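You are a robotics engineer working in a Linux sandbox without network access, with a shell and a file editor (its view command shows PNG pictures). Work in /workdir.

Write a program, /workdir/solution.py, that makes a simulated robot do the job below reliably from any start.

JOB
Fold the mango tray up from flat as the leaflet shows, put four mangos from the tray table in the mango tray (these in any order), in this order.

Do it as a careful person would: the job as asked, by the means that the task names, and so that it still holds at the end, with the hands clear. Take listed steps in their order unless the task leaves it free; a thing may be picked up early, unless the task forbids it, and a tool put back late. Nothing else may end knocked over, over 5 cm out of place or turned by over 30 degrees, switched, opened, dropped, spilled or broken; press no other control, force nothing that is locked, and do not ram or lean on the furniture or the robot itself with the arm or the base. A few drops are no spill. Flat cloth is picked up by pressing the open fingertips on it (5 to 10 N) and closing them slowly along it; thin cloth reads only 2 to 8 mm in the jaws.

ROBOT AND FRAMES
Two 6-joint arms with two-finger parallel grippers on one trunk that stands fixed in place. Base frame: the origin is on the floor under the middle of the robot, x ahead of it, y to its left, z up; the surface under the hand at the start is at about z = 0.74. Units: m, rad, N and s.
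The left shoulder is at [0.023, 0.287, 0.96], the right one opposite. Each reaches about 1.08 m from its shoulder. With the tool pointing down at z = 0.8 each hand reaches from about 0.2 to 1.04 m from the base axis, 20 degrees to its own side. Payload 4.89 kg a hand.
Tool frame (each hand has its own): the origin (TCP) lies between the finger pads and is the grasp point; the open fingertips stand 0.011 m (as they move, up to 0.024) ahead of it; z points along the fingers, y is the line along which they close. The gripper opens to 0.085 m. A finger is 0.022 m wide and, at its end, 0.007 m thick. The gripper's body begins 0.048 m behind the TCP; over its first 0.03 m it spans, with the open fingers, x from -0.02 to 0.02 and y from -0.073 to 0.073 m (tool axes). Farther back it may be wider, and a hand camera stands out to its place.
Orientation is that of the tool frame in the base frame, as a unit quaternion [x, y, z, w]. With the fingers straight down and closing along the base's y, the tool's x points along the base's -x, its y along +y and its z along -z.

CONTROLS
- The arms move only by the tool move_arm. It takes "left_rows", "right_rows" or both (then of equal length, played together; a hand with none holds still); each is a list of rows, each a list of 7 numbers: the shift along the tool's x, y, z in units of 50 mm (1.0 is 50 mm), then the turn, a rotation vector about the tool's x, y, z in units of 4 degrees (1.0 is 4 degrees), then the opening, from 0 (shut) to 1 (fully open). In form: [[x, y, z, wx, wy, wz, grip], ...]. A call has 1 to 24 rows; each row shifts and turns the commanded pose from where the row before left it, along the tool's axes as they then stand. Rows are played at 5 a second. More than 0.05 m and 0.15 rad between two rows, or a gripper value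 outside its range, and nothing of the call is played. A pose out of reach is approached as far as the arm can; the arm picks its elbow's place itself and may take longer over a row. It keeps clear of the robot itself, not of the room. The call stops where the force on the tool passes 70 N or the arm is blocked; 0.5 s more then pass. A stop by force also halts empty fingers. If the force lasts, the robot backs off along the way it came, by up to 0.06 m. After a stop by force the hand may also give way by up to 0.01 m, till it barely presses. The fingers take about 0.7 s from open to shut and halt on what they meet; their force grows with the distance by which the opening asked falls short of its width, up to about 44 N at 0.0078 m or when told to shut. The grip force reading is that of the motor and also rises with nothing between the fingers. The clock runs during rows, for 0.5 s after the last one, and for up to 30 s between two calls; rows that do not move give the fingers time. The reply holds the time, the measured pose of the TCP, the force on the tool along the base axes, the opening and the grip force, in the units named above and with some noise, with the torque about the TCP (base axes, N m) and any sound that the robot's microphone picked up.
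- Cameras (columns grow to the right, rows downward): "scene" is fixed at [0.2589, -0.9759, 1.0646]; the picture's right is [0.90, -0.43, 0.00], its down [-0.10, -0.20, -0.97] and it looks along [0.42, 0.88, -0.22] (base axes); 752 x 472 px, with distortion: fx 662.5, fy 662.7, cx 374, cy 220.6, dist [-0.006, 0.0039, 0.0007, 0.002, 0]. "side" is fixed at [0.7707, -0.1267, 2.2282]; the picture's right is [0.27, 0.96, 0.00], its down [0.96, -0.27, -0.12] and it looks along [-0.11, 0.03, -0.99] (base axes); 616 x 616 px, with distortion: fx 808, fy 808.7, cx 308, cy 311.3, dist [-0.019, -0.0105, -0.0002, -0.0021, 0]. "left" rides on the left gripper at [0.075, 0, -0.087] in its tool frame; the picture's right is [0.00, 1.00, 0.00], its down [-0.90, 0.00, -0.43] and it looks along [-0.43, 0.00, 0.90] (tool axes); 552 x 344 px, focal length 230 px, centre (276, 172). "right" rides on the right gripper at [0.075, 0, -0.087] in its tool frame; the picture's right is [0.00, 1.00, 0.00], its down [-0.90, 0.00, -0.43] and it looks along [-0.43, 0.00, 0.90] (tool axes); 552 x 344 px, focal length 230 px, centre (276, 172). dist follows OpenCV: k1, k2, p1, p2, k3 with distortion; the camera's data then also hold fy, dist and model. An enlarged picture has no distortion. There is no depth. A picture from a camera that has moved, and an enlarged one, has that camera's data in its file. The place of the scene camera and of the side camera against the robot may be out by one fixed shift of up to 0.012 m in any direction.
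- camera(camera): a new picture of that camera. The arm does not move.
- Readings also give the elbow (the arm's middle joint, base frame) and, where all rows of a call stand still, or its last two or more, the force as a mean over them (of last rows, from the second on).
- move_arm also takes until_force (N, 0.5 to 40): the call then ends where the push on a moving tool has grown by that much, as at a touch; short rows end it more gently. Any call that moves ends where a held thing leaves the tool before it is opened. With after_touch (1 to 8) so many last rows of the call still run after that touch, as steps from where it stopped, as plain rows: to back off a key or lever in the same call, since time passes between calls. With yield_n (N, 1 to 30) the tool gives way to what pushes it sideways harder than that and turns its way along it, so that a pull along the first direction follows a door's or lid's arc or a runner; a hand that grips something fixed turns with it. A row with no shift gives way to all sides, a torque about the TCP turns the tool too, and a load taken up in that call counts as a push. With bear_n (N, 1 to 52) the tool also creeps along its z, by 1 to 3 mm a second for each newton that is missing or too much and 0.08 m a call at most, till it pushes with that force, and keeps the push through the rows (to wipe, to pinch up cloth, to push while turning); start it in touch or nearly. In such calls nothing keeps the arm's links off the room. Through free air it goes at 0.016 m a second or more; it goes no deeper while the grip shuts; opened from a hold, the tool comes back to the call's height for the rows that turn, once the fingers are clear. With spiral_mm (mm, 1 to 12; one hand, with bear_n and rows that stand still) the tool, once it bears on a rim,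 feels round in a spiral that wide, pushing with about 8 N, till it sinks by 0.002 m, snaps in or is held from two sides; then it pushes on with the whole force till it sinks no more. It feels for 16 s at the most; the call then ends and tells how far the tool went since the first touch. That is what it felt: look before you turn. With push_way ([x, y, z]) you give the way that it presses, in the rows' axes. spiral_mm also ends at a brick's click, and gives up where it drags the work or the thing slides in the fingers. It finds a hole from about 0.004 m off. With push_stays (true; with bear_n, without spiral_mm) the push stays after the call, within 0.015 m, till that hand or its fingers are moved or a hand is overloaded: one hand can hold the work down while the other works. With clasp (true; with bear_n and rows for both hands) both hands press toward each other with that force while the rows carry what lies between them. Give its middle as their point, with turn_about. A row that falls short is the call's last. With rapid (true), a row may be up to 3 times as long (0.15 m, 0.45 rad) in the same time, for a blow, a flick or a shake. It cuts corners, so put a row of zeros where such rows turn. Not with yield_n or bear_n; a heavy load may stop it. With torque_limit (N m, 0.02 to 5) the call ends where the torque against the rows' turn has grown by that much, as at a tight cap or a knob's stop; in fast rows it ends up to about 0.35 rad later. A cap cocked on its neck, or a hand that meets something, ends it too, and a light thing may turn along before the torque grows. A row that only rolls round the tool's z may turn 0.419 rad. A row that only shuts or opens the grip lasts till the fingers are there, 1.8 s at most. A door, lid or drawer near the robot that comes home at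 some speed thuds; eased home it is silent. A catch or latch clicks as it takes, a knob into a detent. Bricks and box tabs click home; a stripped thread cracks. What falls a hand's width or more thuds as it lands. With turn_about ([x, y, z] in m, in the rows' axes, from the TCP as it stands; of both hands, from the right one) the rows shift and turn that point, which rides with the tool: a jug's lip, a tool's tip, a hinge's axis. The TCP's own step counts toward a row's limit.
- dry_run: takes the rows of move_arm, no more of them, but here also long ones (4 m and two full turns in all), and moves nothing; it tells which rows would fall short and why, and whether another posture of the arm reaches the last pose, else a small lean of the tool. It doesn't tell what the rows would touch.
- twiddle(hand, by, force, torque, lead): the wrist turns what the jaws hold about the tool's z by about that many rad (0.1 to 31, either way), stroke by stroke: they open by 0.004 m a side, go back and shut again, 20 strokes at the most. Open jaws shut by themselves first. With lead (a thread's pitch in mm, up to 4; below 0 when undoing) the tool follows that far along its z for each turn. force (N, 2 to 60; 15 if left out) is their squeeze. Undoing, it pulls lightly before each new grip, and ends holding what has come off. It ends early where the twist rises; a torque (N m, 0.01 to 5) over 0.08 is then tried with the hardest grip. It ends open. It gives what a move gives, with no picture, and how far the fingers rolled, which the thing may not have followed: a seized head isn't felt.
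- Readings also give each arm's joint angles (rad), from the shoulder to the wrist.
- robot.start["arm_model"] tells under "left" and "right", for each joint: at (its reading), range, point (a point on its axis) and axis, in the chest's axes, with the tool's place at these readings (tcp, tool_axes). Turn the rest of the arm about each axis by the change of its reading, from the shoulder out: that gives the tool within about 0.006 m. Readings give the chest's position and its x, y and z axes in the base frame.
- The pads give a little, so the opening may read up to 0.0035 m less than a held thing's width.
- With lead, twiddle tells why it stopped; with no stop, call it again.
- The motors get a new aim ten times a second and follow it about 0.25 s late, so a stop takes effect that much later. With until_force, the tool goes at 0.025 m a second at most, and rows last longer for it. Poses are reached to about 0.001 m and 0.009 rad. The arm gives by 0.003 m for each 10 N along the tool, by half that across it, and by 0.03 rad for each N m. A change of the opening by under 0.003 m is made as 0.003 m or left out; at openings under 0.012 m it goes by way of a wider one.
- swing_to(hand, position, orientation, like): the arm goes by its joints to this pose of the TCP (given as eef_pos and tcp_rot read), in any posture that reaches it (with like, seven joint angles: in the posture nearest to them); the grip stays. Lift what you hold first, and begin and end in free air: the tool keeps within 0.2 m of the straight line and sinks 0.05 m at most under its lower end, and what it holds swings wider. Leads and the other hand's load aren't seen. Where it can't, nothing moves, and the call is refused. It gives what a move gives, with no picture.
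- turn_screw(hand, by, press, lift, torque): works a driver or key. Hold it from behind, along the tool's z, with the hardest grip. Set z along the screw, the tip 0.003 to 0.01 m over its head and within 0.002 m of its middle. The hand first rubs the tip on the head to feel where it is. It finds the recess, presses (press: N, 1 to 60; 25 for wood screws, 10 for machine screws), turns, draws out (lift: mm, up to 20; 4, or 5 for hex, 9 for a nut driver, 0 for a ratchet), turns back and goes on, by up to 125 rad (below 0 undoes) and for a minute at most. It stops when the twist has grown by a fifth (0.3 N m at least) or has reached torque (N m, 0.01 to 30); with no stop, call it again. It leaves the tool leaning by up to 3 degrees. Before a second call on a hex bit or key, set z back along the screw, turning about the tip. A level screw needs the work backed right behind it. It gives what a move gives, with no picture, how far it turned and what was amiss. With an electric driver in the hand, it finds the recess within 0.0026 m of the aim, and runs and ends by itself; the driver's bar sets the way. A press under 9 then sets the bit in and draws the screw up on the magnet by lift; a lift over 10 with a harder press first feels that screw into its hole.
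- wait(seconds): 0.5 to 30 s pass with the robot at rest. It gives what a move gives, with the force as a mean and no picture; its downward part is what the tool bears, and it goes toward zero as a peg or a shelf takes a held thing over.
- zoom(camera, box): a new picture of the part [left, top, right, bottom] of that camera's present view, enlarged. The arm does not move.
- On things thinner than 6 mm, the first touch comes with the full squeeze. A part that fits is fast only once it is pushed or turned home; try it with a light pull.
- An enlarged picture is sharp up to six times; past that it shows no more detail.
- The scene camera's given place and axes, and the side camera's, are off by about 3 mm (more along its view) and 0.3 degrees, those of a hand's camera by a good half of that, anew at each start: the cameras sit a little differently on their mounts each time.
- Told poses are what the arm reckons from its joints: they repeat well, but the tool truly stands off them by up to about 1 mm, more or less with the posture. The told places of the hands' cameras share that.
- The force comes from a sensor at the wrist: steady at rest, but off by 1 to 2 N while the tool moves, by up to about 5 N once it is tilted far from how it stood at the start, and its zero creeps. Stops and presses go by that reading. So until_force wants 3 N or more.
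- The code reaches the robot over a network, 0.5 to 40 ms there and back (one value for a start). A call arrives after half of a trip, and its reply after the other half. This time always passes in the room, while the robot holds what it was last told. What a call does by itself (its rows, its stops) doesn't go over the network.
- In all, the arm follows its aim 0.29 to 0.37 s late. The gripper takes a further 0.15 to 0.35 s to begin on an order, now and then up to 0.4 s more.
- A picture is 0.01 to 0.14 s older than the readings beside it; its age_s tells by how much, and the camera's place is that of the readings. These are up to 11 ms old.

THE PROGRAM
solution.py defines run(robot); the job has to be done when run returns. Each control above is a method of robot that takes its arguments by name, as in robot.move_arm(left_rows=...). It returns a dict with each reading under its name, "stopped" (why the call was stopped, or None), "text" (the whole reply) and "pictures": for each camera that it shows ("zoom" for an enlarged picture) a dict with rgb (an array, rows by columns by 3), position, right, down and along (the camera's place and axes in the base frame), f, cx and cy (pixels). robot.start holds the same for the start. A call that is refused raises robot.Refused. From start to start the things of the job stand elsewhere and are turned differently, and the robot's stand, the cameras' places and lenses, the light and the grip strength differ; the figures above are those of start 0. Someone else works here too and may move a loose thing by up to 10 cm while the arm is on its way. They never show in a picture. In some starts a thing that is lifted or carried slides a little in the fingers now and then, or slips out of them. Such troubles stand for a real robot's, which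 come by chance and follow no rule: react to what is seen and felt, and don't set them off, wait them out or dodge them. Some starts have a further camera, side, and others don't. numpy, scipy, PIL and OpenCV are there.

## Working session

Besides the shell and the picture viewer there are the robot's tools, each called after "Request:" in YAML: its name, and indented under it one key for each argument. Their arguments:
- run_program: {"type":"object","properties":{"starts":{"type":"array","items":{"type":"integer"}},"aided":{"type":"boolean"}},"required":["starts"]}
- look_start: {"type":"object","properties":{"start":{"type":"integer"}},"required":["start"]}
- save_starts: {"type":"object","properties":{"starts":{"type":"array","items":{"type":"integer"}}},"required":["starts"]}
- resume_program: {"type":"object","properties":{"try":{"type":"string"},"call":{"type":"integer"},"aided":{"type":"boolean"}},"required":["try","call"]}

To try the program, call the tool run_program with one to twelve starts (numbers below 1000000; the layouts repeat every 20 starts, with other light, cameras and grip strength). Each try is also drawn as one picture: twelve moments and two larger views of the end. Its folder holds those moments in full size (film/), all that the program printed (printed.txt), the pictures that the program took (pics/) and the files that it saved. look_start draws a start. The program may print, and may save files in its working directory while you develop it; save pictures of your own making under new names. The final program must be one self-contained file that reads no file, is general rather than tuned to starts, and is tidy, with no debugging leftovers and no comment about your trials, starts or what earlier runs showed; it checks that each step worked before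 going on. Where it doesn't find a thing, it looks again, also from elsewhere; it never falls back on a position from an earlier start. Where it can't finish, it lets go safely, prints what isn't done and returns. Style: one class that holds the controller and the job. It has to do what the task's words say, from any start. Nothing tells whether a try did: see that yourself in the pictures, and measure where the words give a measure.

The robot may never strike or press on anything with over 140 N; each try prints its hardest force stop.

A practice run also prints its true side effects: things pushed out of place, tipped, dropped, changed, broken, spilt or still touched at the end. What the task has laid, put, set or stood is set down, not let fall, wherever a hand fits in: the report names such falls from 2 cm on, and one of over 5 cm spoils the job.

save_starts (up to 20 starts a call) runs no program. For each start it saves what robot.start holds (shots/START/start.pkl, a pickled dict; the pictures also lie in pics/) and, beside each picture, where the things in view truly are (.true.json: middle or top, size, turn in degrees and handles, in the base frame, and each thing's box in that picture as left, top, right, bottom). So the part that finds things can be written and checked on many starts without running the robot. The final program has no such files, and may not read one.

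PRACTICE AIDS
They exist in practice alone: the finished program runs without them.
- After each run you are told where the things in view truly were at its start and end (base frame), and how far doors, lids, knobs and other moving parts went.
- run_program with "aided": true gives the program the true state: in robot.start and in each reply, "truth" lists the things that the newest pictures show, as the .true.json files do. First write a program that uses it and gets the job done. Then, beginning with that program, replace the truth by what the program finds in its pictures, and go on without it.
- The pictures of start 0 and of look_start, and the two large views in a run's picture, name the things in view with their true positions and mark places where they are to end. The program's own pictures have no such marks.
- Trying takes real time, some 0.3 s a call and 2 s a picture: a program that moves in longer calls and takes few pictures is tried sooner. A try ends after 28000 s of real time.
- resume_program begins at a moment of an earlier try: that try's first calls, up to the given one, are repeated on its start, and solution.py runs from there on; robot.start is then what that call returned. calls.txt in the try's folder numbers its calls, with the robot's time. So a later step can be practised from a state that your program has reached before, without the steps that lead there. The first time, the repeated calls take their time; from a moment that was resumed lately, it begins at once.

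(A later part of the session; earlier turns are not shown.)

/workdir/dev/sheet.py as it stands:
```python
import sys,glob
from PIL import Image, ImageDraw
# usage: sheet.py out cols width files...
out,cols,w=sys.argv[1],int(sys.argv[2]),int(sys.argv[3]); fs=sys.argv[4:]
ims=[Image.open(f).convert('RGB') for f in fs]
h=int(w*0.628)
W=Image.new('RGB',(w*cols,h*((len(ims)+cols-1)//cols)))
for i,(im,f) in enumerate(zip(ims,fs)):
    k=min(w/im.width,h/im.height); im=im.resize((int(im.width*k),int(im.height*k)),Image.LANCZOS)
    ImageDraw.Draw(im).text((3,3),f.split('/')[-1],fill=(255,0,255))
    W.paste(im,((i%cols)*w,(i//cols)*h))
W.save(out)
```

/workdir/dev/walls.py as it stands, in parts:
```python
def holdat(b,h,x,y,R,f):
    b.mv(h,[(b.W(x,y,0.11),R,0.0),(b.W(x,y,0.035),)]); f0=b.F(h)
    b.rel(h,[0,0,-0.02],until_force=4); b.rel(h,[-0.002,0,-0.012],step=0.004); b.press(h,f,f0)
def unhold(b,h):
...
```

View /workdir/pics/s.png

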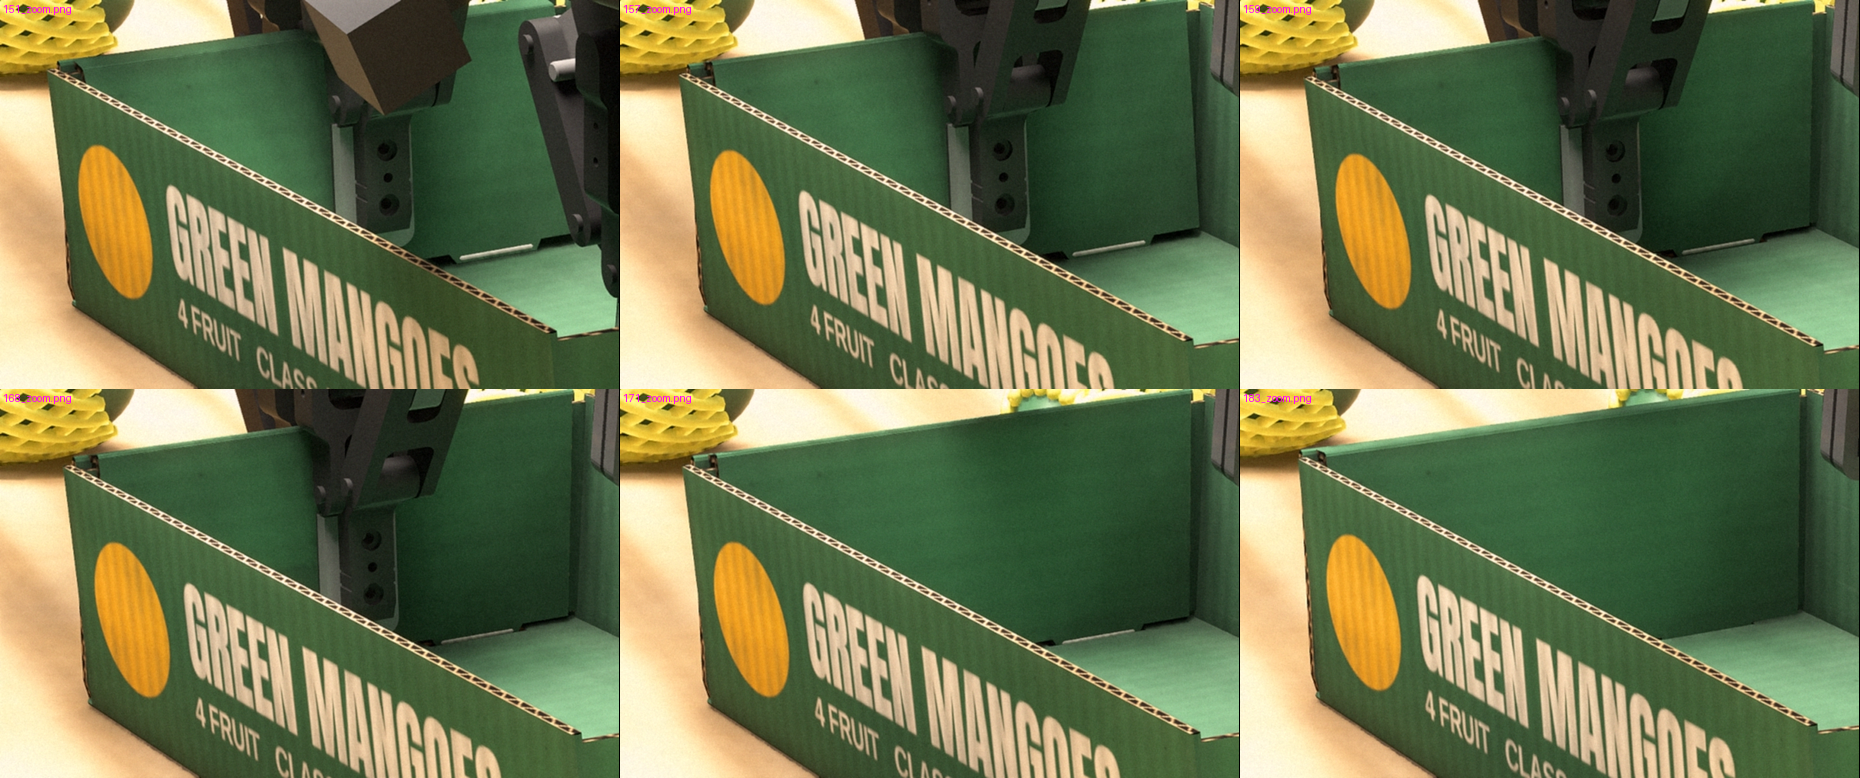

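```bash
cd /workdir
cat > dev/clear.py <<'EOF'
import json,numpy as np
for k in range(20):
    th=json.load(open(f'/workdir/shots/{k}/pics/000_side.true.json'))['things']
    for c in ('scene','left','right'):
        for x in json.load(open(f'/workdir/shots/{k}/pics/000_{c}.true.json'))['things']:
            if x['name']=='mango' and not any(y['name']=='mango' and np.allclose(y['centre'],x['centre']) for y in th): th.append(x)
    t=[x for x in th if x['name']=='mango tray'][0]; c=np.array(t['centre'][:2]); a=np.radians(t['yaw']); u=np.array([np.cos(a),np.sin(a)]); u*=np.sign(u[1]); T=np.array([[u[1],-u[0]],u])
    out=[]
    for m in th:
        if m['name']!='mango': continue
        p=T@(np.array(m['centre'][:2])-c); d=T@[np.cos(np.radians(m['yaw'])),np.sin(np.radians(m['yaw']))]
        s=np.linspace(0,6.283,90); P=p+np.outer(0.057*np.cos(s),d)+np.outer(0.03*np.sin(s),[-d[1],d[0]])
        near=P[np.abs(P[:,0])<0.03]
        out.append(f"({p[0]*1000:.0f},{p[1]*1000:.0f}"+(f" Y>{np.abs(near[:,1]).min()*1000:.0f}" if len(near) and np.abs(near[:,1]).min()<0.37 else '')+')')
    print(k,c,f"yaw {np.degrees(np.arctan2(-u[0],u[1])):.0f}",*out)
EOF
python3 dev/clear.py; python3 dev/sheet.py pics/s.png 5 380 $(for k in $(seq 0 19); do echo shots/$k/pics/000_side.png; done)
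```

```text
0 [ 0.588 -0.069] yaw 8 (-116,-361) (113,-404) (145,327) (0,434)
1 [0.58 0.04] yaw -20 (242,-344) (-22,373 Y>343) (82,-397) (-202,323)
2 [0.759 0.056] yaw 7 (-163,-253) (-61,364 Y>331) (115,-303) (115,304)
3 [0.68  0.048] yaw -5 (192,305) (-86,340) (271,-314) (-40,-440)
4 [0.63  0.074] yaw 23 (-262,-343) (-93,-367) (196,194) (43,381 Y>356)
5 [0.706 0.069] yaw 26 (-100,-374) (-290,-291) (22,380 Y>335) (240,342)
6 [0.634 0.116] yaw 13 (294,179) (-5,-414) (39,352 Y>321) (-174,-399)
7 [ 0.618 -0.008] yaw 21 (37,355 Y>326) (-38,-385 Y>357) (-199,-298) (298,246)
8 [ 0.675 -0.115] yaw -3 (218,-372) (-47,405) (-62,-315 Y>277) (101,442)
9 [0.613 0.007] yaw 25 (-191,-396) (208,238) (46,-417 Y>367) (93,360)
10 [ 0.569 -0.137] yaw 10 (-20,-354 Y>314) (233,258) (-188,-311) (-55,450)
11 [ 0.55  -0.036] yaw -14 (124,425) (223,-226) (-106,312) (65,-362 Y>334)
12 [0.698 0.149] yaw 10 (165,347) (-50,348 Y>315) (100,-394) (-132,-449)
13 [ 0.572 -0.054] yaw -26 (145,-370) (-159,271) (299,-267) (-20,442)
14 [0.6   0.027] yaw 6 (-103,412) (-39,-376 Y>343) (-187,-316) (125,261)
15 [ 0.518 -0.058] yaw 22 (172,387) (26,-368 Y>327) (63,308 Y>295) (-187,-367)
16 [ 0.587 -0.048] yaw 5 (-35,311 Y>280) (108,-395) (198,383) (-98,-374)
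17 [ 0.738 -0.074] yaw -9 (-30,-400 Y>351) (-142,349) (139,295) (155,-354)
18 [ 0.691 -0.128] yaw -5 (109,-281) (70,360 Y>353) (-145,492) (-102,-264)
19 [0.712 0.093] yaw -23 (189,-238) (-94,378) (80,-397) (-228,230)
```

View /workdir/pics/s.png

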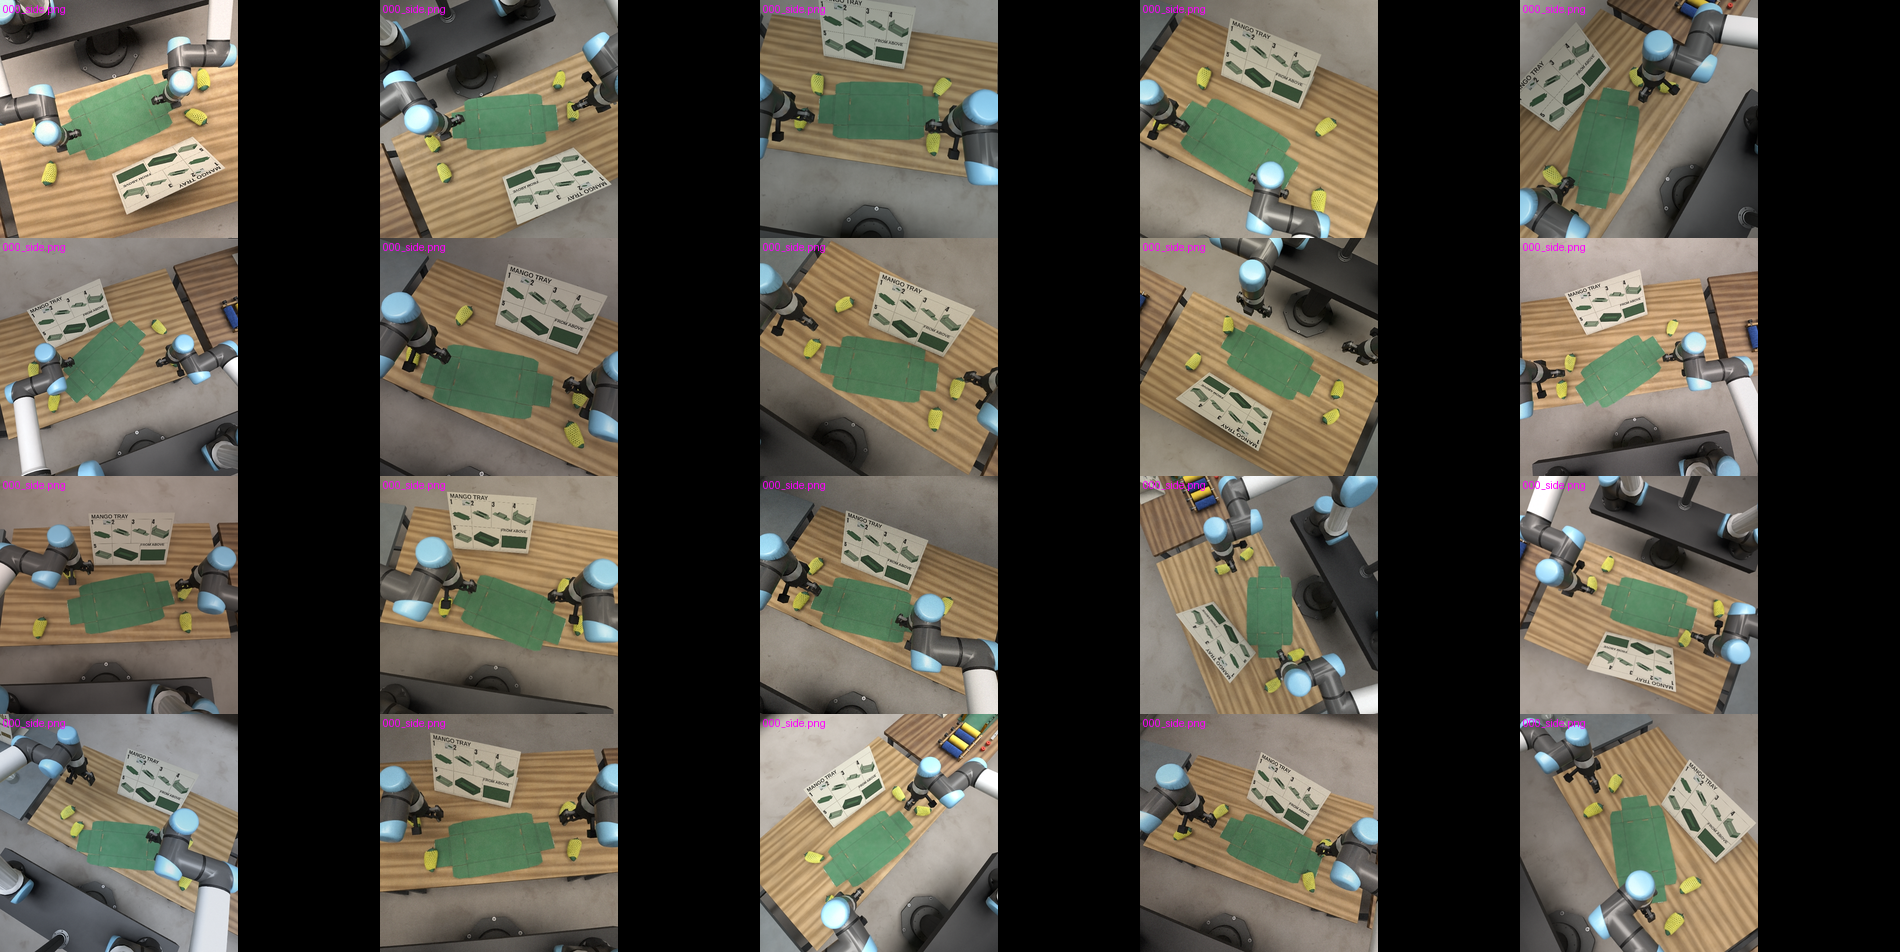

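```bash
cd /workdir && python3 dev/sheet.py pics/s.png 4 470 $(for k in 0 2 5 8 10 13 15 16; do echo shots/$k/pics/000_left.png shots/$k/pics/000_right.png; done); python3 - <<'EOF'
import pickle,json,numpy as np
for k in range(20):
    s=pickle.load(open(f'/workdir/shots/{k}/start.pkl','rb'))
    th=json.load(open(f'/workdir/shots/{k}/pics/000_side.true.json'))['things']
    print(k,np.round(s['left_eef_pos'],2),np.round(s['right_eef_pos'],2),np.round(s['left_tcp_rot'],2),[x['foot_top_z'] for x in th if x['name']=='mango tray'],{(tuple(x['size'])) for x in th if x['name']=='mango'},s['pictures']['left']['f'])
print(s.keys(), s['pictures']['scene'].keys(), s['pictures']['left'].keys())
EOF
```

```text
0 [0.6  0.13 0.97] [ 0.64 -0.31  1.  ] [ 0.  1.  0. -0.] [[0.74, 0.743]] {(0.114, 0.059, 0.054)} 230.5
1 [0.67 0.34 1.05] [ 0.53 -0.19  1.05] [0. 1. 0. 0.] [[0.74, 0.743]] {(0.114, 0.059, 0.054)} 230.5
2 [0.6  0.32 1.05] [ 0.62 -0.18  1.07] [0. 1. 0. 0.] [[0.74, 0.743]] {(0.114, 0.059, 0.054)} 230.5
3 [0.58 0.23 1.03] [ 0.53 -0.18  0.98] [0. 1. 0. 0.] [[0.74, 0.743]] {(0.114, 0.059, 0.054)} 230.5
4 [0.58 0.32 1.03] [ 0.53 -0.17  1.05] [ 0.  1. -0.  0.] [[0.74, 0.743]] {(0.114, 0.059, 0.054)} 230.5
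5 [0.66 0.29 1.01] [ 0.52 -0.22  1.02] [-0.  1.  0. -0.] [[0.74, 0.743]] {(0.114, 0.059, 0.054)} 230.5
6 [0.56 0.27 1.04] [ 0.64 -0.24  1.  ] [0. 1. 0. 0.] [[0.74, 0.743]] {(0.114, 0.059, 0.054)} 230.5
7 [0.58 0.3  1.06] [ 0.71 -0.38  1.  ] [0. 1. 0. 0.] [[0.74, 0.743]] {(0.114, 0.059, 0.054)} 230.5
8 [0.53 0.2  1.05] [ 0.55 -0.27  1.08] [ 0.  1.  0. -0.] [[0.74, 0.743]] {(0.114, 0.059, 0.054)} 230.5
9 [0.59 0.3  1.05] [ 0.59 -0.29  1.01] [ 0.  1. -0.  0.] [[0.74, 0.743]] {(0.114, 0.059, 0.054)} 230.5
10 [0.64 0.05 1.  ] [ 0.55 -0.43  1.  ] [0. 1. 0. 0.] [[0.74, 0.743]] {(0.114, 0.059, 0.054)} 230.5
11 [0.54 0.16 1.08] [ 0.55 -0.23  1.05] [0. 1. 0. 0.] [[0.74, 0.743]] {(0.114, 0.059, 0.054)} 230.5
12 [0.59 0.34 1.06] [ 0.63 -0.1   1.  ] [0. 1. 0. 0.] [[0.74, 0.743]] {(0.114, 0.059, 0.054)} 230.5
13 [0.64 0.21 1.03] [ 0.67 -0.33  1.08] [0. 1. 0. 0.] [[0.74, 0.743]] {(0.114, 0.059, 0.054)} 230.5
14 [0.66 0.31 1.01] [ 0.65 -0.3   1.05] [0. 1. 0. 0.] [[0.74, 0.743]] {(0.114, 0.059, 0.054)} 230.5
15 [0.66 0.27 1.01] [ 0.51 -0.23  1.07] [-0.  1. -0. -0.] [[0.74, 0.743]] {(0.114, 0.059, 0.054)} 230.5
16 [0.62 0.2  1.01] [ 0.55 -0.35  1.06] [0. 1. 0. 0.] [[0.74, 0.743]] {(0.114, 0.059, 0.054)} 230.5
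17 [0.58 0.18 0.99] [ 0.69 -0.37  0.97] [-0.  1. -0.  0.] [[0.74, 0.743]] {(0.114, 0.059, 0.054)} 230.5
18 [0.59 0.15 1.08] [ 0.63 -0.39  1.03] [0. 1. 0. 0.] [[0.74, 0.743]] {(0.114, 0.059, 0.054)} 230.5
19 [0.61 0.35 1.06] [ 0.52 -0.2   1.07] [ 0.  1. -0.  0.] [[0.74, 0.743]] {(0.114, 0.059, 0.054)} 230.5
dict_keys(['stopped', 'text', 't', 'left_eef_pos', 'left_tcp_rot', 'left_contact_force', 'left_moment', 'left_finger_gap', 'left_gripper_force', 'left_joint angles', 'left_elbow', 'right_eef_pos', 'right_tcp_rot', 'right_contact_force', 'right_moment', 'right_finger_gap', 'right_gripper_force', 'right_joint angles', 'right_elbow', 'chest position', 'chest axes', 'pictures', 'arm_model']) dict_keys(['position', 'right', 'down', 'along', 'f', 'cx', 'cy', 'fy', 'dist', 'model', 'age_s', 'rgb']) dict_keys(['position', 'right', 'down', 'along', 'f', 'cx', 'cy', 'age_s', 'rgb'])
```

View /workdir/pics/s.png

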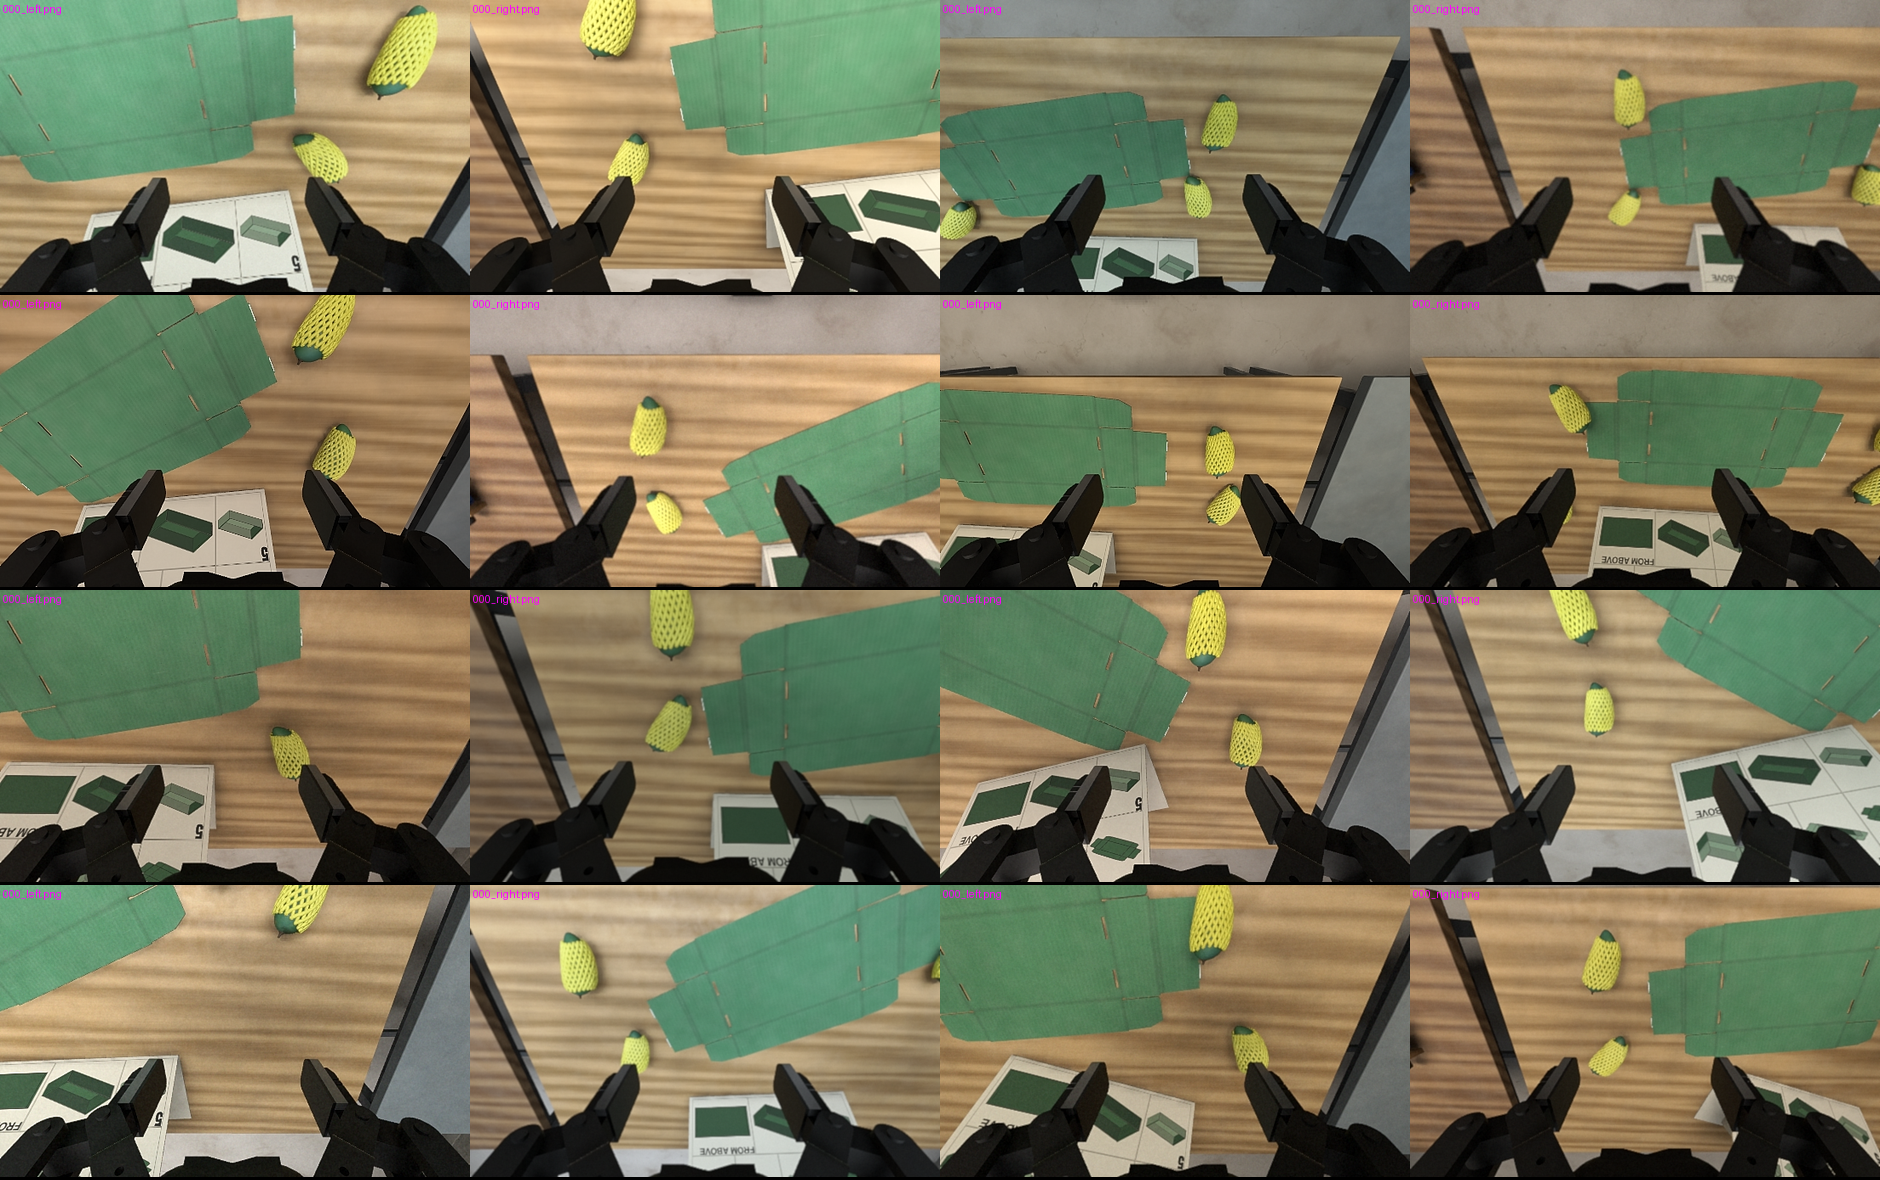

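```bash
cd /workdir && cat > dev/ortho.py <<'EOF'
import pickle,json,numpy as np,cv2
acc=0;cnt=0
X,Y=np.meshgrid(np.arange(-0.16,0.16,0.0004),np.arange(-0.02,0.31,0.0004),indexing='ij')
for k in range(20):
    s=pickle.load(open(f'shots/{k}/start.pkl','rb'))
    t=[x for x in json.load(open(f'shots/{k}/pics/000_side.true.json'))['things'] if x['name']=='mango tray'][0]
    th=json.load(open(f'shots/{k}/pics/000_side.true.json'))['things']
    ax=[x['axis'] for x in th if 'axis' in x][0]; u=np.array([-ax[1],ax[0],0]); u/=np.linalg.norm(u); u*=np.sign(u[1]); v=np.cross(u,[0,0,1])
    for c,e in(('left',1),('right',-1)):
        p=s['pictures'][c]
        P=np.array([*t['centre'][:2],0.743])+X[...,None]*v+e*Y[...,None]*u-p['position']
        z=P@p['along']; a=p['cx']+p['f']*(P@p['right'])/z-0.5; b=p['cy']+p['f']*(P@p['down'])/z-0.5
        im=cv2.remap(p['rgb'],a.astype('f4'),b.astype('f4'),cv2.INTER_CUBIC).astype(float)
        ok=((a>0)&(a<550)&(b>0)&(b<205))/z**3
        acc=acc+im*ok[...,None]; cnt=cnt+ok[...,None]
im=(acc/np.maximum(cnt,1e-9)).clip(0,255).astype('u1')[...,::-1].copy()
g=(im[...,1].astype(float)-im[...,2])
lo,hi=np.median(g[20,:]),np.median(g[400,100:300]); m=g>(lo+hi)/2
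for y in (0,.05,.1,.14,.15,.16,.17,.18,.19,.195,.2,.205,.21,.213,.22,.23,.25,.27,.285):
    j=int(round((y+0.02)/0.0004)); i=np.nonzero(m[:,j])[0]; print(y,round(X[i[0],0],4),round(X[i[-1],0],4))
for x in (0,.02,.03,.04,.05,.06,.065,.07,.08,.09,.1,.12,.13,.135,.14):
    o=[]
    for sg in(-1,1):
        i=int(round((sg*x+0.16)/0.0004)); j=np.nonzero(m[i])[0]; o.append(round(Y[0,j[-1]],4))
    print('x',x,o)
cv2.imwrite('pics/s.png',im)
EOF
python3 dev/ortho.py
```

```text
0 -0.1452 0.1444
0.05 -0.1456 0.1444
0.1 -0.1456 0.1444
0.14 -0.1456 0.1444
0.15 -0.1432 0.142
0.16 -0.1424 0.1416
0.17 -0.142 0.1408
0.18 -0.1412 0.14
0.19 -0.1404 0.1392
0.195 -0.1388 0.1376
0.2 -0.1364 0.1352
0.205 -0.134 0.1324
0.21 -0.1316 0.13
0.213 -0.13 0.1284
0.22 -0.0744 0.0732
0.23 -0.0732 0.0724
0.25 -0.0724 0.0716
0.27 -0.0716 0.0708
0.285 -0.0708 0.07
x 0 [np.float64(0.29), np.float64(0.29)]
x 0.02 [np.float64(0.2904), np.float64(0.2904)]
x 0.03 [np.float64(0.2924), np.float64(0.2924)]
x 0.04 [np.float64(0.2924), np.float64(0.2924)]
x 0.05 [np.float64(0.2924), np.float64(0.292)]
x 0.06 [np.float64(0.2908), np.float64(0.2904)]
x 0.065 [np.float64(0.2908), np.float64(0.29)]
x 0.07 [np.float64(0.2888), np.float64(0.2868)]
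x 0.08 [np.float64(0.2148), np.float64(0.2144)]
x 0.09 [np.float64(0.2172), np.float64(0.2168)]
x 0.1 [np.float64(0.2172), np.float64(0.2168)]
x 0.12 [np.float64(0.2172), np.float64(0.2168)]
x 0.13 [np.float64(0.2128), np.float64(0.2104)]
x 0.135 [np.float64(0.2024), np.float64(0.2004)]
x 0.14 [np.float64(0.192), np.float64(0.1836)]
```

View /workdir/pics/s.png

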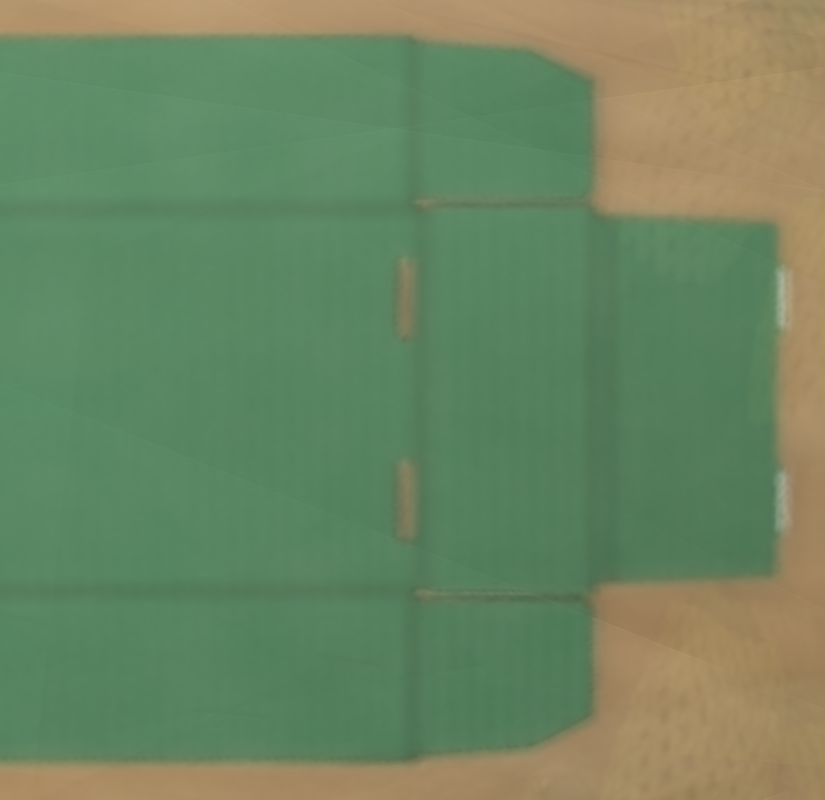

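```bash
cd /workdir && cat > dev/col.py <<'EOF'
import pickle,json,numpy as np,cv2
import matplotlib; matplotlib.use('Agg')
EOF
python3 dev/col.py 2>&1 | tail -1; cat > dev/col.py <<'EOF'
import pickle,json,numpy as np,cv2
for k in range(20):
    s=pickle.load(open(f'shots/{k}/start.pkl','rb')); out=[]
    for c in('left','right'):
        im=cv2.GaussianBlur(s['pictures'][c]['rgb'][:200].astype('f4')/255,(0,0),1.0); h,sa,v=cv2.split(cv2.cvtColor(im,cv2.COLOR_RGB2HSV))
        q=lambda m,a:'-'.join(f'{x:.0f}' for x in np.percentile(a[m],[2,98])) if m.sum()>50 else '?'
        er=lambda m:cv2.erode(m.astype('u1'),np.ones((5,5)))>0
        g=er((h>90)&(h<190)&(sa>0.25)); w=er((h<46)&(sa>0.25)&(v>0.2)); n=er((h>=46)&(h<90)&(sa>0.4)); f=er((sa<0.25)&(v>0.25))
        out.append(f"G {q(g,h)} s{q(g,sa*100)} W {q(w,h)} s{q(w,sa*100)} N {q(n,h)} s{q(n,sa*100)} F s{q(f,sa*100)}")
    print(k,' | '.join(out))
EOF
python3 dev/col.py
```

```text
ModuleNotFoundError: No module named 'matplotlib'
0 G 138-142 s32-38 W 35-40 s29-42 N 57-64 s47-65 F s8-23 | G 128-133 s29-35 W 29-36 s35-49 N 56-60 s46-64 F s11-15
1 G 121-127 s30-36 W 32-34 s40-53 N 54-57 s56-68 F s4-18 | G 136-140 s33-39 W 29-38 s32-43 N 58-63 s47-61 F s5-11
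2 G 145-147 s37-43 W 38-43 s27-39 N 63-67 s54-63 F s3-17 | G 126-133 s29-36 W 27-35 s36-47 N 55-58 s53-61 F s11-16
3 G 126-131 s30-36 W 34-37 s36-46 N 56-60 s55-69 F s4-15 | G 123-129 s29-35 W 33-35 s39-48 N 53-58 s49-68 F s14-17
4 G 137-140 s34-40 W 36-39 s31-43 N 60-64 s52-66 F s5-10 | G 136-140 s34-39 W 31-38 s31-44 N 59-63 s49-64 F s5-10
5 G 125-131 s28-34 W 30-33 s39-50 N 53-58 s53-68 F s? | G 128-133 s29-34 W 25-33 s36-49 N 54-57 s54-62 F s11-16
6 G 134-138 s31-37 W 32-34 s34-45 N 57-60 s55-67 F s5-12 | G 127-133 s29-35 W 26-33 s36-47 N 54-57 s51-65 F s12-16
7 G 137-141 s35-40 W 35-40 s32-42 N 60-64 s55-65 F s5-12 | G 126-133 s31-38 W 29-38 s37-46 N 57-60 s51-62 F s11-15
8 G 117-124 s30-35 W 32-35 s43-52 N 54-56 s60-69 F s6-22 | G 116-124 s30-35 W 29-35 s42-53 N 51-57 s57-73 F s18-23
9 G 128-133 s27-32 W 30-32 s35-47 N 54-59 s51-64 F s0-16 | G 133-137 s29-35 W 27-35 s32-49 N 55-59 s45-64 F s9-14
10 G 122-129 s28-34 W 30-34 s41-51 N 53-57 s55-65 F s? | G 139-141 s35-40 W 30-39 s32-41 N 60-65 s49-60 F s5-7
11 G 125-130 s30-36 W 33-37 s38-48 N 56-59 s51-67 F s4-17 | G 119-126 s31-36 W 29-37 s40-50 N 56-59 s54-66 F s17-21
12 G 130-135 s32-38 W 35-38 s34-46 N 58-62 s55-65 F s5-12 | G 128-133 s31-37 W 33-36 s35-46 N 54-60 s52-69 F s11-15
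13 G 126-132 s29-35 W 30-34 s39-48 N 54-57 s54-68 F s1-20 | G 139-142 s34-40 W 28-39 s31-44 N 60-64 s48-60 F s5-17
14 G 130-135 s29-35 W 29-33 s36-47 N 54-57 s52-62 F s1-15 | G 140-144 s34-40 W 27-38 s29-41 N 61-64 s47-56 F s2-10
15 G 136-140 s32-38 W 33-37 s31-44 N 58-68 s47-58 F s6-12 | G 147-150 s35-40 W 30-39 s26-39 N 60-66 s43-62 F s1-25
16 G 121-128 s29-36 W 32-36 s39-51 N 55-59 s56-69 F s3-19 | G 121-128 s29-35 W 27-35 s38-49 N 54-57 s53-64 F s15-18
17 G 113-121 s28-31 W 30-32 s42-52 N 51-56 s60-69 F s8-23 | G 125-131 s29-35 W 29-34 s35-47 N 55-58 s51-64 F s13-17
18 G 128-134 s30-35 W 32-34 s34-46 N 55-61 s52-66 F s2-16 | G 109-118 s28-32 W 23-30 s41-57 N 49-52 s53-68 F s21-24
19 G 124-130 s29-35 W 32-34 s37-48 N 54-57 s52-67 F s2-17 | G 131-135 s30-36 W 25-33 s37-46 N 55-58 s51-63 F s10-14
```

```bash
cd /workdir && cat > dev/job.py <<'EOF'
"""Fold the flat mango tray up and lay four mangos in it.

Tray axes: the origin is on the table under the middle of the floor, x runs across the
tray away from the robot, y along it to the left, z up. "side" (+1 back, -1 front) names
a long wall and "end" (+1 left, -1 right) an end wall. Lengths are in m, angles in degrees.
"""
import cv2
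import numpy as np
from scipy.optimize import minimize
from scipy.spatial.transform import Rotation

X, Y, Z = np.eye(3)
HAND = {1: "left", -1: "right"}

# The blank, measured between its creases.
CARD = 0.003
WALL_X, WALL_HEIGHT = 0.0765, 0.0685
EAR_Y = 0.1448
EAR_OUTLINE = ((0.003, 0), (0.0667, 0), (0.063, 0.048), (0.0505, 0.072), (0.004, 0.072))
END_Y, FLAP_TIP = 0.1474, 0.2905
END_PANELS = ((0.0696, 0.077, 0.077), (0.0065, 0.074, 0.0735), (0.067, 0.0735, 0.0705))
END_MIDDLE, INSIDE_Y = 0.1442, 0.139

# The mangos.
MANGOS = 4
MANGO_RADIUS, MANGO_CORE, MANGO_Z = 0.03, 0.028, 0.026
NET_AREA = 0.0043

# The hands.
FULL_GAP = 0.085
FINGER_HALF = 0.011
TIP_AHEAD = ((0, 0.021, 0.043, 0.064, 0.075, 0.085), (0.0236, 0.0239, 0.022, 0.0179, 0.0148, 0.0109))
STIFFNESS = 2800.0
HOVER, CARRY = 0.095, 0.125
FORK_GAP = 0.028
TRIES = 5

# Fingertip paths at an end wall as (y, z, lean): under the flap and up, then astride it and down.
RAISE_PATH = ((0.288, 0.011, 5), (0.27, 0.035, 15), (0.248, 0.056, 25), (0.228, 0.078, 28))
TOPPLE_PATH = ((0.208, 0.09, 30), (0.17, 0.099, 30), (0.132, 0.095, 32), (0.141, 0.087, 30))
ROLL_PATH = ((0.148, 0.079, 30), (0.139, 0.067, 30), (0.1374, 0.0574, 28), (0.1365, 0.0488, 22),
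             (0.1357, 0.04, 12), (0.135, 0.032, 0), (0.135, 0.009, 0))


class MangoTrayJob:
    """A step that goes wrong raises RuntimeError; the hands then withdraw, look and try again."""

    def __init__(self, robot):
        self.robot = robot
        self.readings = robot.start
        self.aim = {hand: (*self.measured(hand), 1.0) for hand in HAND.values()}
        self.zero = {}
        self.clicks = {1: 0, -1: 0}
        self.end_in_work = 1
        self.origin, self.yaw = np.array([0.6, 0.0, 0.74]), 0.0
        self.table_felt = False
        self.shape = {("wall", side): 0 for side in HAND}
        self.shape.update({("ear", side, end): 0 for side in HAND for end in HAND})
        self.shape.update({("end", end): (0, 0, 0) for end in HAND})
        self.views = []

    # ------------------------------------------------------------------ frames and poses

    @staticmethod
    def turn(axis, degrees):
        return Rotation.from_rotvec(axis * np.radians(degrees)).as_matrix()

    @staticmethod
    def polar(radius, degrees):
        return radius * np.cos(np.radians(degrees)), radius * np.sin(np.radians(degrees))

    @property
    def axes(self):
        return self.turn(Z, self.yaw)

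    def in_tray(self, points):
        return (points - self.origin) @ self.axes

    def pose(self, x, y, z, lean=0.0, gap=0.0, roll=0.0):
        """Tool pose with the fingertips' middle at a tray point.

        At roll 0 the jaws close along y and the camera is on the robot's side; lean tips
        the gripper's body toward +y.
        """
        tool = self.axes @ self.turn(X, -lean) @ self.turn(Z, roll) @ np.diag([-1.0, 1.0, -1.0])
        tips = self.origin + self.axes @ np.array([x, y, z])
        return tips - tool[:, 2] * np.interp(gap, *TIP_AHEAD), tool, gap / FULL_GAP

    def measured(self, hand):
        return (np.array(self.readings[f"{hand}_eef_pos"]),
                Rotation.from_quat(self.readings[f"{hand}_tcp_rot"]).as_matrix())

    def gap(self, hand):
        return self.readings[f"{hand}_finger_gap"]

    def tips(self, hand):
        position, tool = self.measured(hand)
        return self.in_tray(position + tool[:, 2] * np.interp(self.gap(hand), *TIP_AHEAD))

    def force(self, hand):
        """Force on the tool in tray axes, counted from the last tare."""
        return (np.array(self.readings[f"{hand}_contact_force"]) - self.zero.get(hand, 0.0)) @ self.axes

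    def tare(self, *hands):
        for hand in hands:
            self.zero[hand] = np.array(self.readings[f"{hand}_contact_force"])

    def shifted(self, hand, shift=(0, 0, 0), gap=None):
        position, tool, grip = self.aim[hand]
        return position + self.axes @ np.asarray(shift, float), tool, grip if gap is None else gap / FULL_GAP

    # ------------------------------------------------------------------ motion

    def listen(self, reply):
        for line in reply.get("text", "").splitlines():
            if line.startswith("heard"):
                self.clicks[self.end_in_work] += line.count("click")
        return reply

    def resync(self):
        self.aim = {hand: (*self.measured(hand), aim[2]) for hand, aim in self.aim.items()}

    def rows(self, hand, path, step):
        rows = []
        for target, goal_tool, grip in path:
            position, tool, _ = self.aim[hand]
            shift, twist = target - position, Rotation.from_matrix(tool.T @ goal_tool).as_rotvec()
            count = max(1, int(np.ceil(max(np.linalg.norm(shift) / step, np.linalg.norm(twist) / 0.145))))
            for _ in range(count):
                row = (*(tool.T @ shift / count / 0.05), *(np.degrees(twist / count) / 4), np.clip(grip, 0, 1))
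                rows.append([float(value) for value in row])
                tool = tool @ Rotation.from_rotvec(twist / count).as_matrix()
            self.aim[hand] = (target, goal_tool, grip)
        return rows

    def attempt(self, paths, step=0.048, guard=None, rest=0):
        """Run the hands through their poses. Returns why the robot stopped early, or None."""
        rows = {hand: self.rows(hand, path, step) for hand, path in paths.items()}
        count = max(map(len, rows.values())) + rest
        for own in rows.values():
            own += [[0.0] * 6 + own[-1][6:]] * (count - len(own))
        options = {"until_force": guard} if guard else {}
        for first in range(0, count, 24):
            batch = {f"{hand}_rows": own[first:first + 24] for hand, own in rows.items()}
            try:
                self.readings = self.listen(self.robot.move_arm(**batch, **options))
                stopped = self.readings["stopped"]
            except self.robot.Refused as refusal:
                stopped = str(refusal)
            if stopped:
                self.resync()
                return stopped
        return None

    def move(self, paths, **options):
        stopped = self.attempt(paths, **options)
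        if stopped:
            raise RuntimeError(stopped)

    def travel(self, paths):
        """Move through free air, come to rest and make sure that the hands got there."""
        self.move(paths, rest=1)
        for hand in paths:
            position, tool = self.measured(hand)
            miss = np.linalg.norm(position - self.aim[hand][0])
            self.aim[hand] = (position, tool, self.aim[hand][2])
            if miss > 0.015:
                raise RuntimeError(f"the {hand} hand fell short of its aim")

    def grip(self, hand, gap):
        return self.attempt({hand: [self.shifted(hand, gap=gap)]}, rest=2)

    def press(self, wanted, rounds=5, tolerance=2.0):
        """Shift the aims till the tools bear the wanted forces; None leaves an axis alone."""
        for _ in range(rounds):
            paths = {}
            for hand, goal in wanted.items():
                missing = np.nan_to_num(np.array(goal, float) - self.force(hand))
                if np.linalg.norm(missing) > tolerance:
                    paths[hand] = [self.shifted(hand, -0.85 * missing / STIFFNESS)]
            if not paths:
                return
            self.move(paths, step=0.004)

    def withdraw(self):
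        """Let go of the card and lift both hands straight up."""
        paths = {}
        for hand in HAND.values():
            rise = 0.16 - self.tips(hand)[2]
            if rise > 0.01:
                if 0.002 < self.gap(hand) < 0.02:
                    self.grip(hand, FORK_GAP)
                position, tool = self.measured(hand)
                paths[hand] = [(position + Z * lift, tool, self.aim[hand][2]) for lift in (0.002, rise)]
        if paths:
            self.attempt(paths)

    # ------------------------------------------------------------------ pictures

    def view(self, picture):
        """Sort a picture's pixels. "card" runs from +1 on green card to -1 on bare table."""
        rgb = cv2.GaussianBlur(picture["rgb"].astype(np.float32) / 255, (0, 0), 0.8)
        hue, colour, light = cv2.split(cv2.cvtColor(rgb, cv2.COLOR_RGB2HSV))
        greenness = (rgb[..., 1] - rgb[..., 0]) / (rgb[..., 1] + rgb[..., 0] + 0.01)
        brown = (hue > 15) & (hue < 47) & (colour > 0.26) & (light > 0.2)
        wood_hue, wood_colour, wood_light, wood_green = (
            [np.median(plane[brown]) for plane in (hue, colour, light, greenness)]
            if brown.sum() > 500 else (33, 0.4, 0.6, -0.1))
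        yellow = (hue > wood_hue + 13) & (hue < 85) & (colour > 0.42) & (light > 0.15)
        net = cv2.morphologyEx(yellow.astype(np.uint8), cv2.MORPH_CLOSE, np.ones((7, 7)))
        net = cv2.morphologyEx(net, cv2.MORPH_OPEN, np.ones((5, 5)))
        card = np.clip((greenness - wood_green - 0.13) / 0.09, -1, 1)
        green = (card > 0) & (hue < 175) & (colour > 0.2) & (light > 0.08)
        wood = (card <= 0) & (hue > 12) & (hue < 100) & (colour > 0.66 * wood_colour) & (light > 0.33 * wood_light)
        card = card * ((green | wood) & (net == 0))
        return {"eye": np.array(picture["position"]), "net": net, "card": card.astype(np.float32),
                "axes": np.array([picture["right"], picture["down"], picture["along"]]),
                "f": picture["f"], "centre": np.array([picture["cx"], picture["cy"]]) - 0.5}

    def look(self, *hands):
        self.views = [self.view(self.listen(self.robot.camera(camera=hand))["pictures"][hand])
                      for hand in hands or HAND.values()]

    @staticmethod
    def project(view, points):
        local = (points - view["eye"]) @ view["axes"].T
        return view["centre"] + view["f"] * local[..., :2] / np.maximum(local[..., 2:], 0.01)

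    def card_at(self, view, points):
        column, row = np.moveaxis(np.rint(self.project(view, points)).astype(int) + 1, -1, 0)
        padded = np.pad(view["card"], 1)
        return padded[np.clip(row, 0, padded.shape[0] - 1), np.clip(column, 0, padded.shape[1] - 1)]

    # ------------------------------------------------------------------ finding the tray

    def panels(self, shape):
        """Outlines of the tray's panels in tray axes, for given crease angles."""
        middle = Z * CARD / 2
        outlines = [[middle + X * x * WALL_X + Y * y * END_Y for x, y in ((1, 1), (1, -1), (-1, -1), (-1, 1))]]
        for side in HAND:
            cos, sin = self.polar(1, shape["wall", side])
            foot, up, inward = middle + X * side * WALL_X, X * side * cos + Z * sin, Z * cos - X * side * sin
            outlines.append([foot + up * h * WALL_HEIGHT + Y * y * EAR_Y
                             for h, y in ((0, 1), (1, 1), (1, -1), (0, -1))])
            for end in HAND:
                cos, sin = self.polar(1, shape["ear", side, end])
                outlines.append([foot + Y * end * (EAR_Y + r * cos) + inward * r * sin + up * h
                                 for h, r in EAR_OUTLINE])
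        for end in HAND:
            near = middle + Y * end * END_Y
            for (length, wide, narrow), angle in zip(END_PANELS, np.cumsum(shape["end", end])):
                out, up = self.polar(length, angle)
                far = near + Y * end * out + Z * up
                outlines.append([near - X * wide, near + X * wide, far + X * narrow, far - X * narrow])
                near = far
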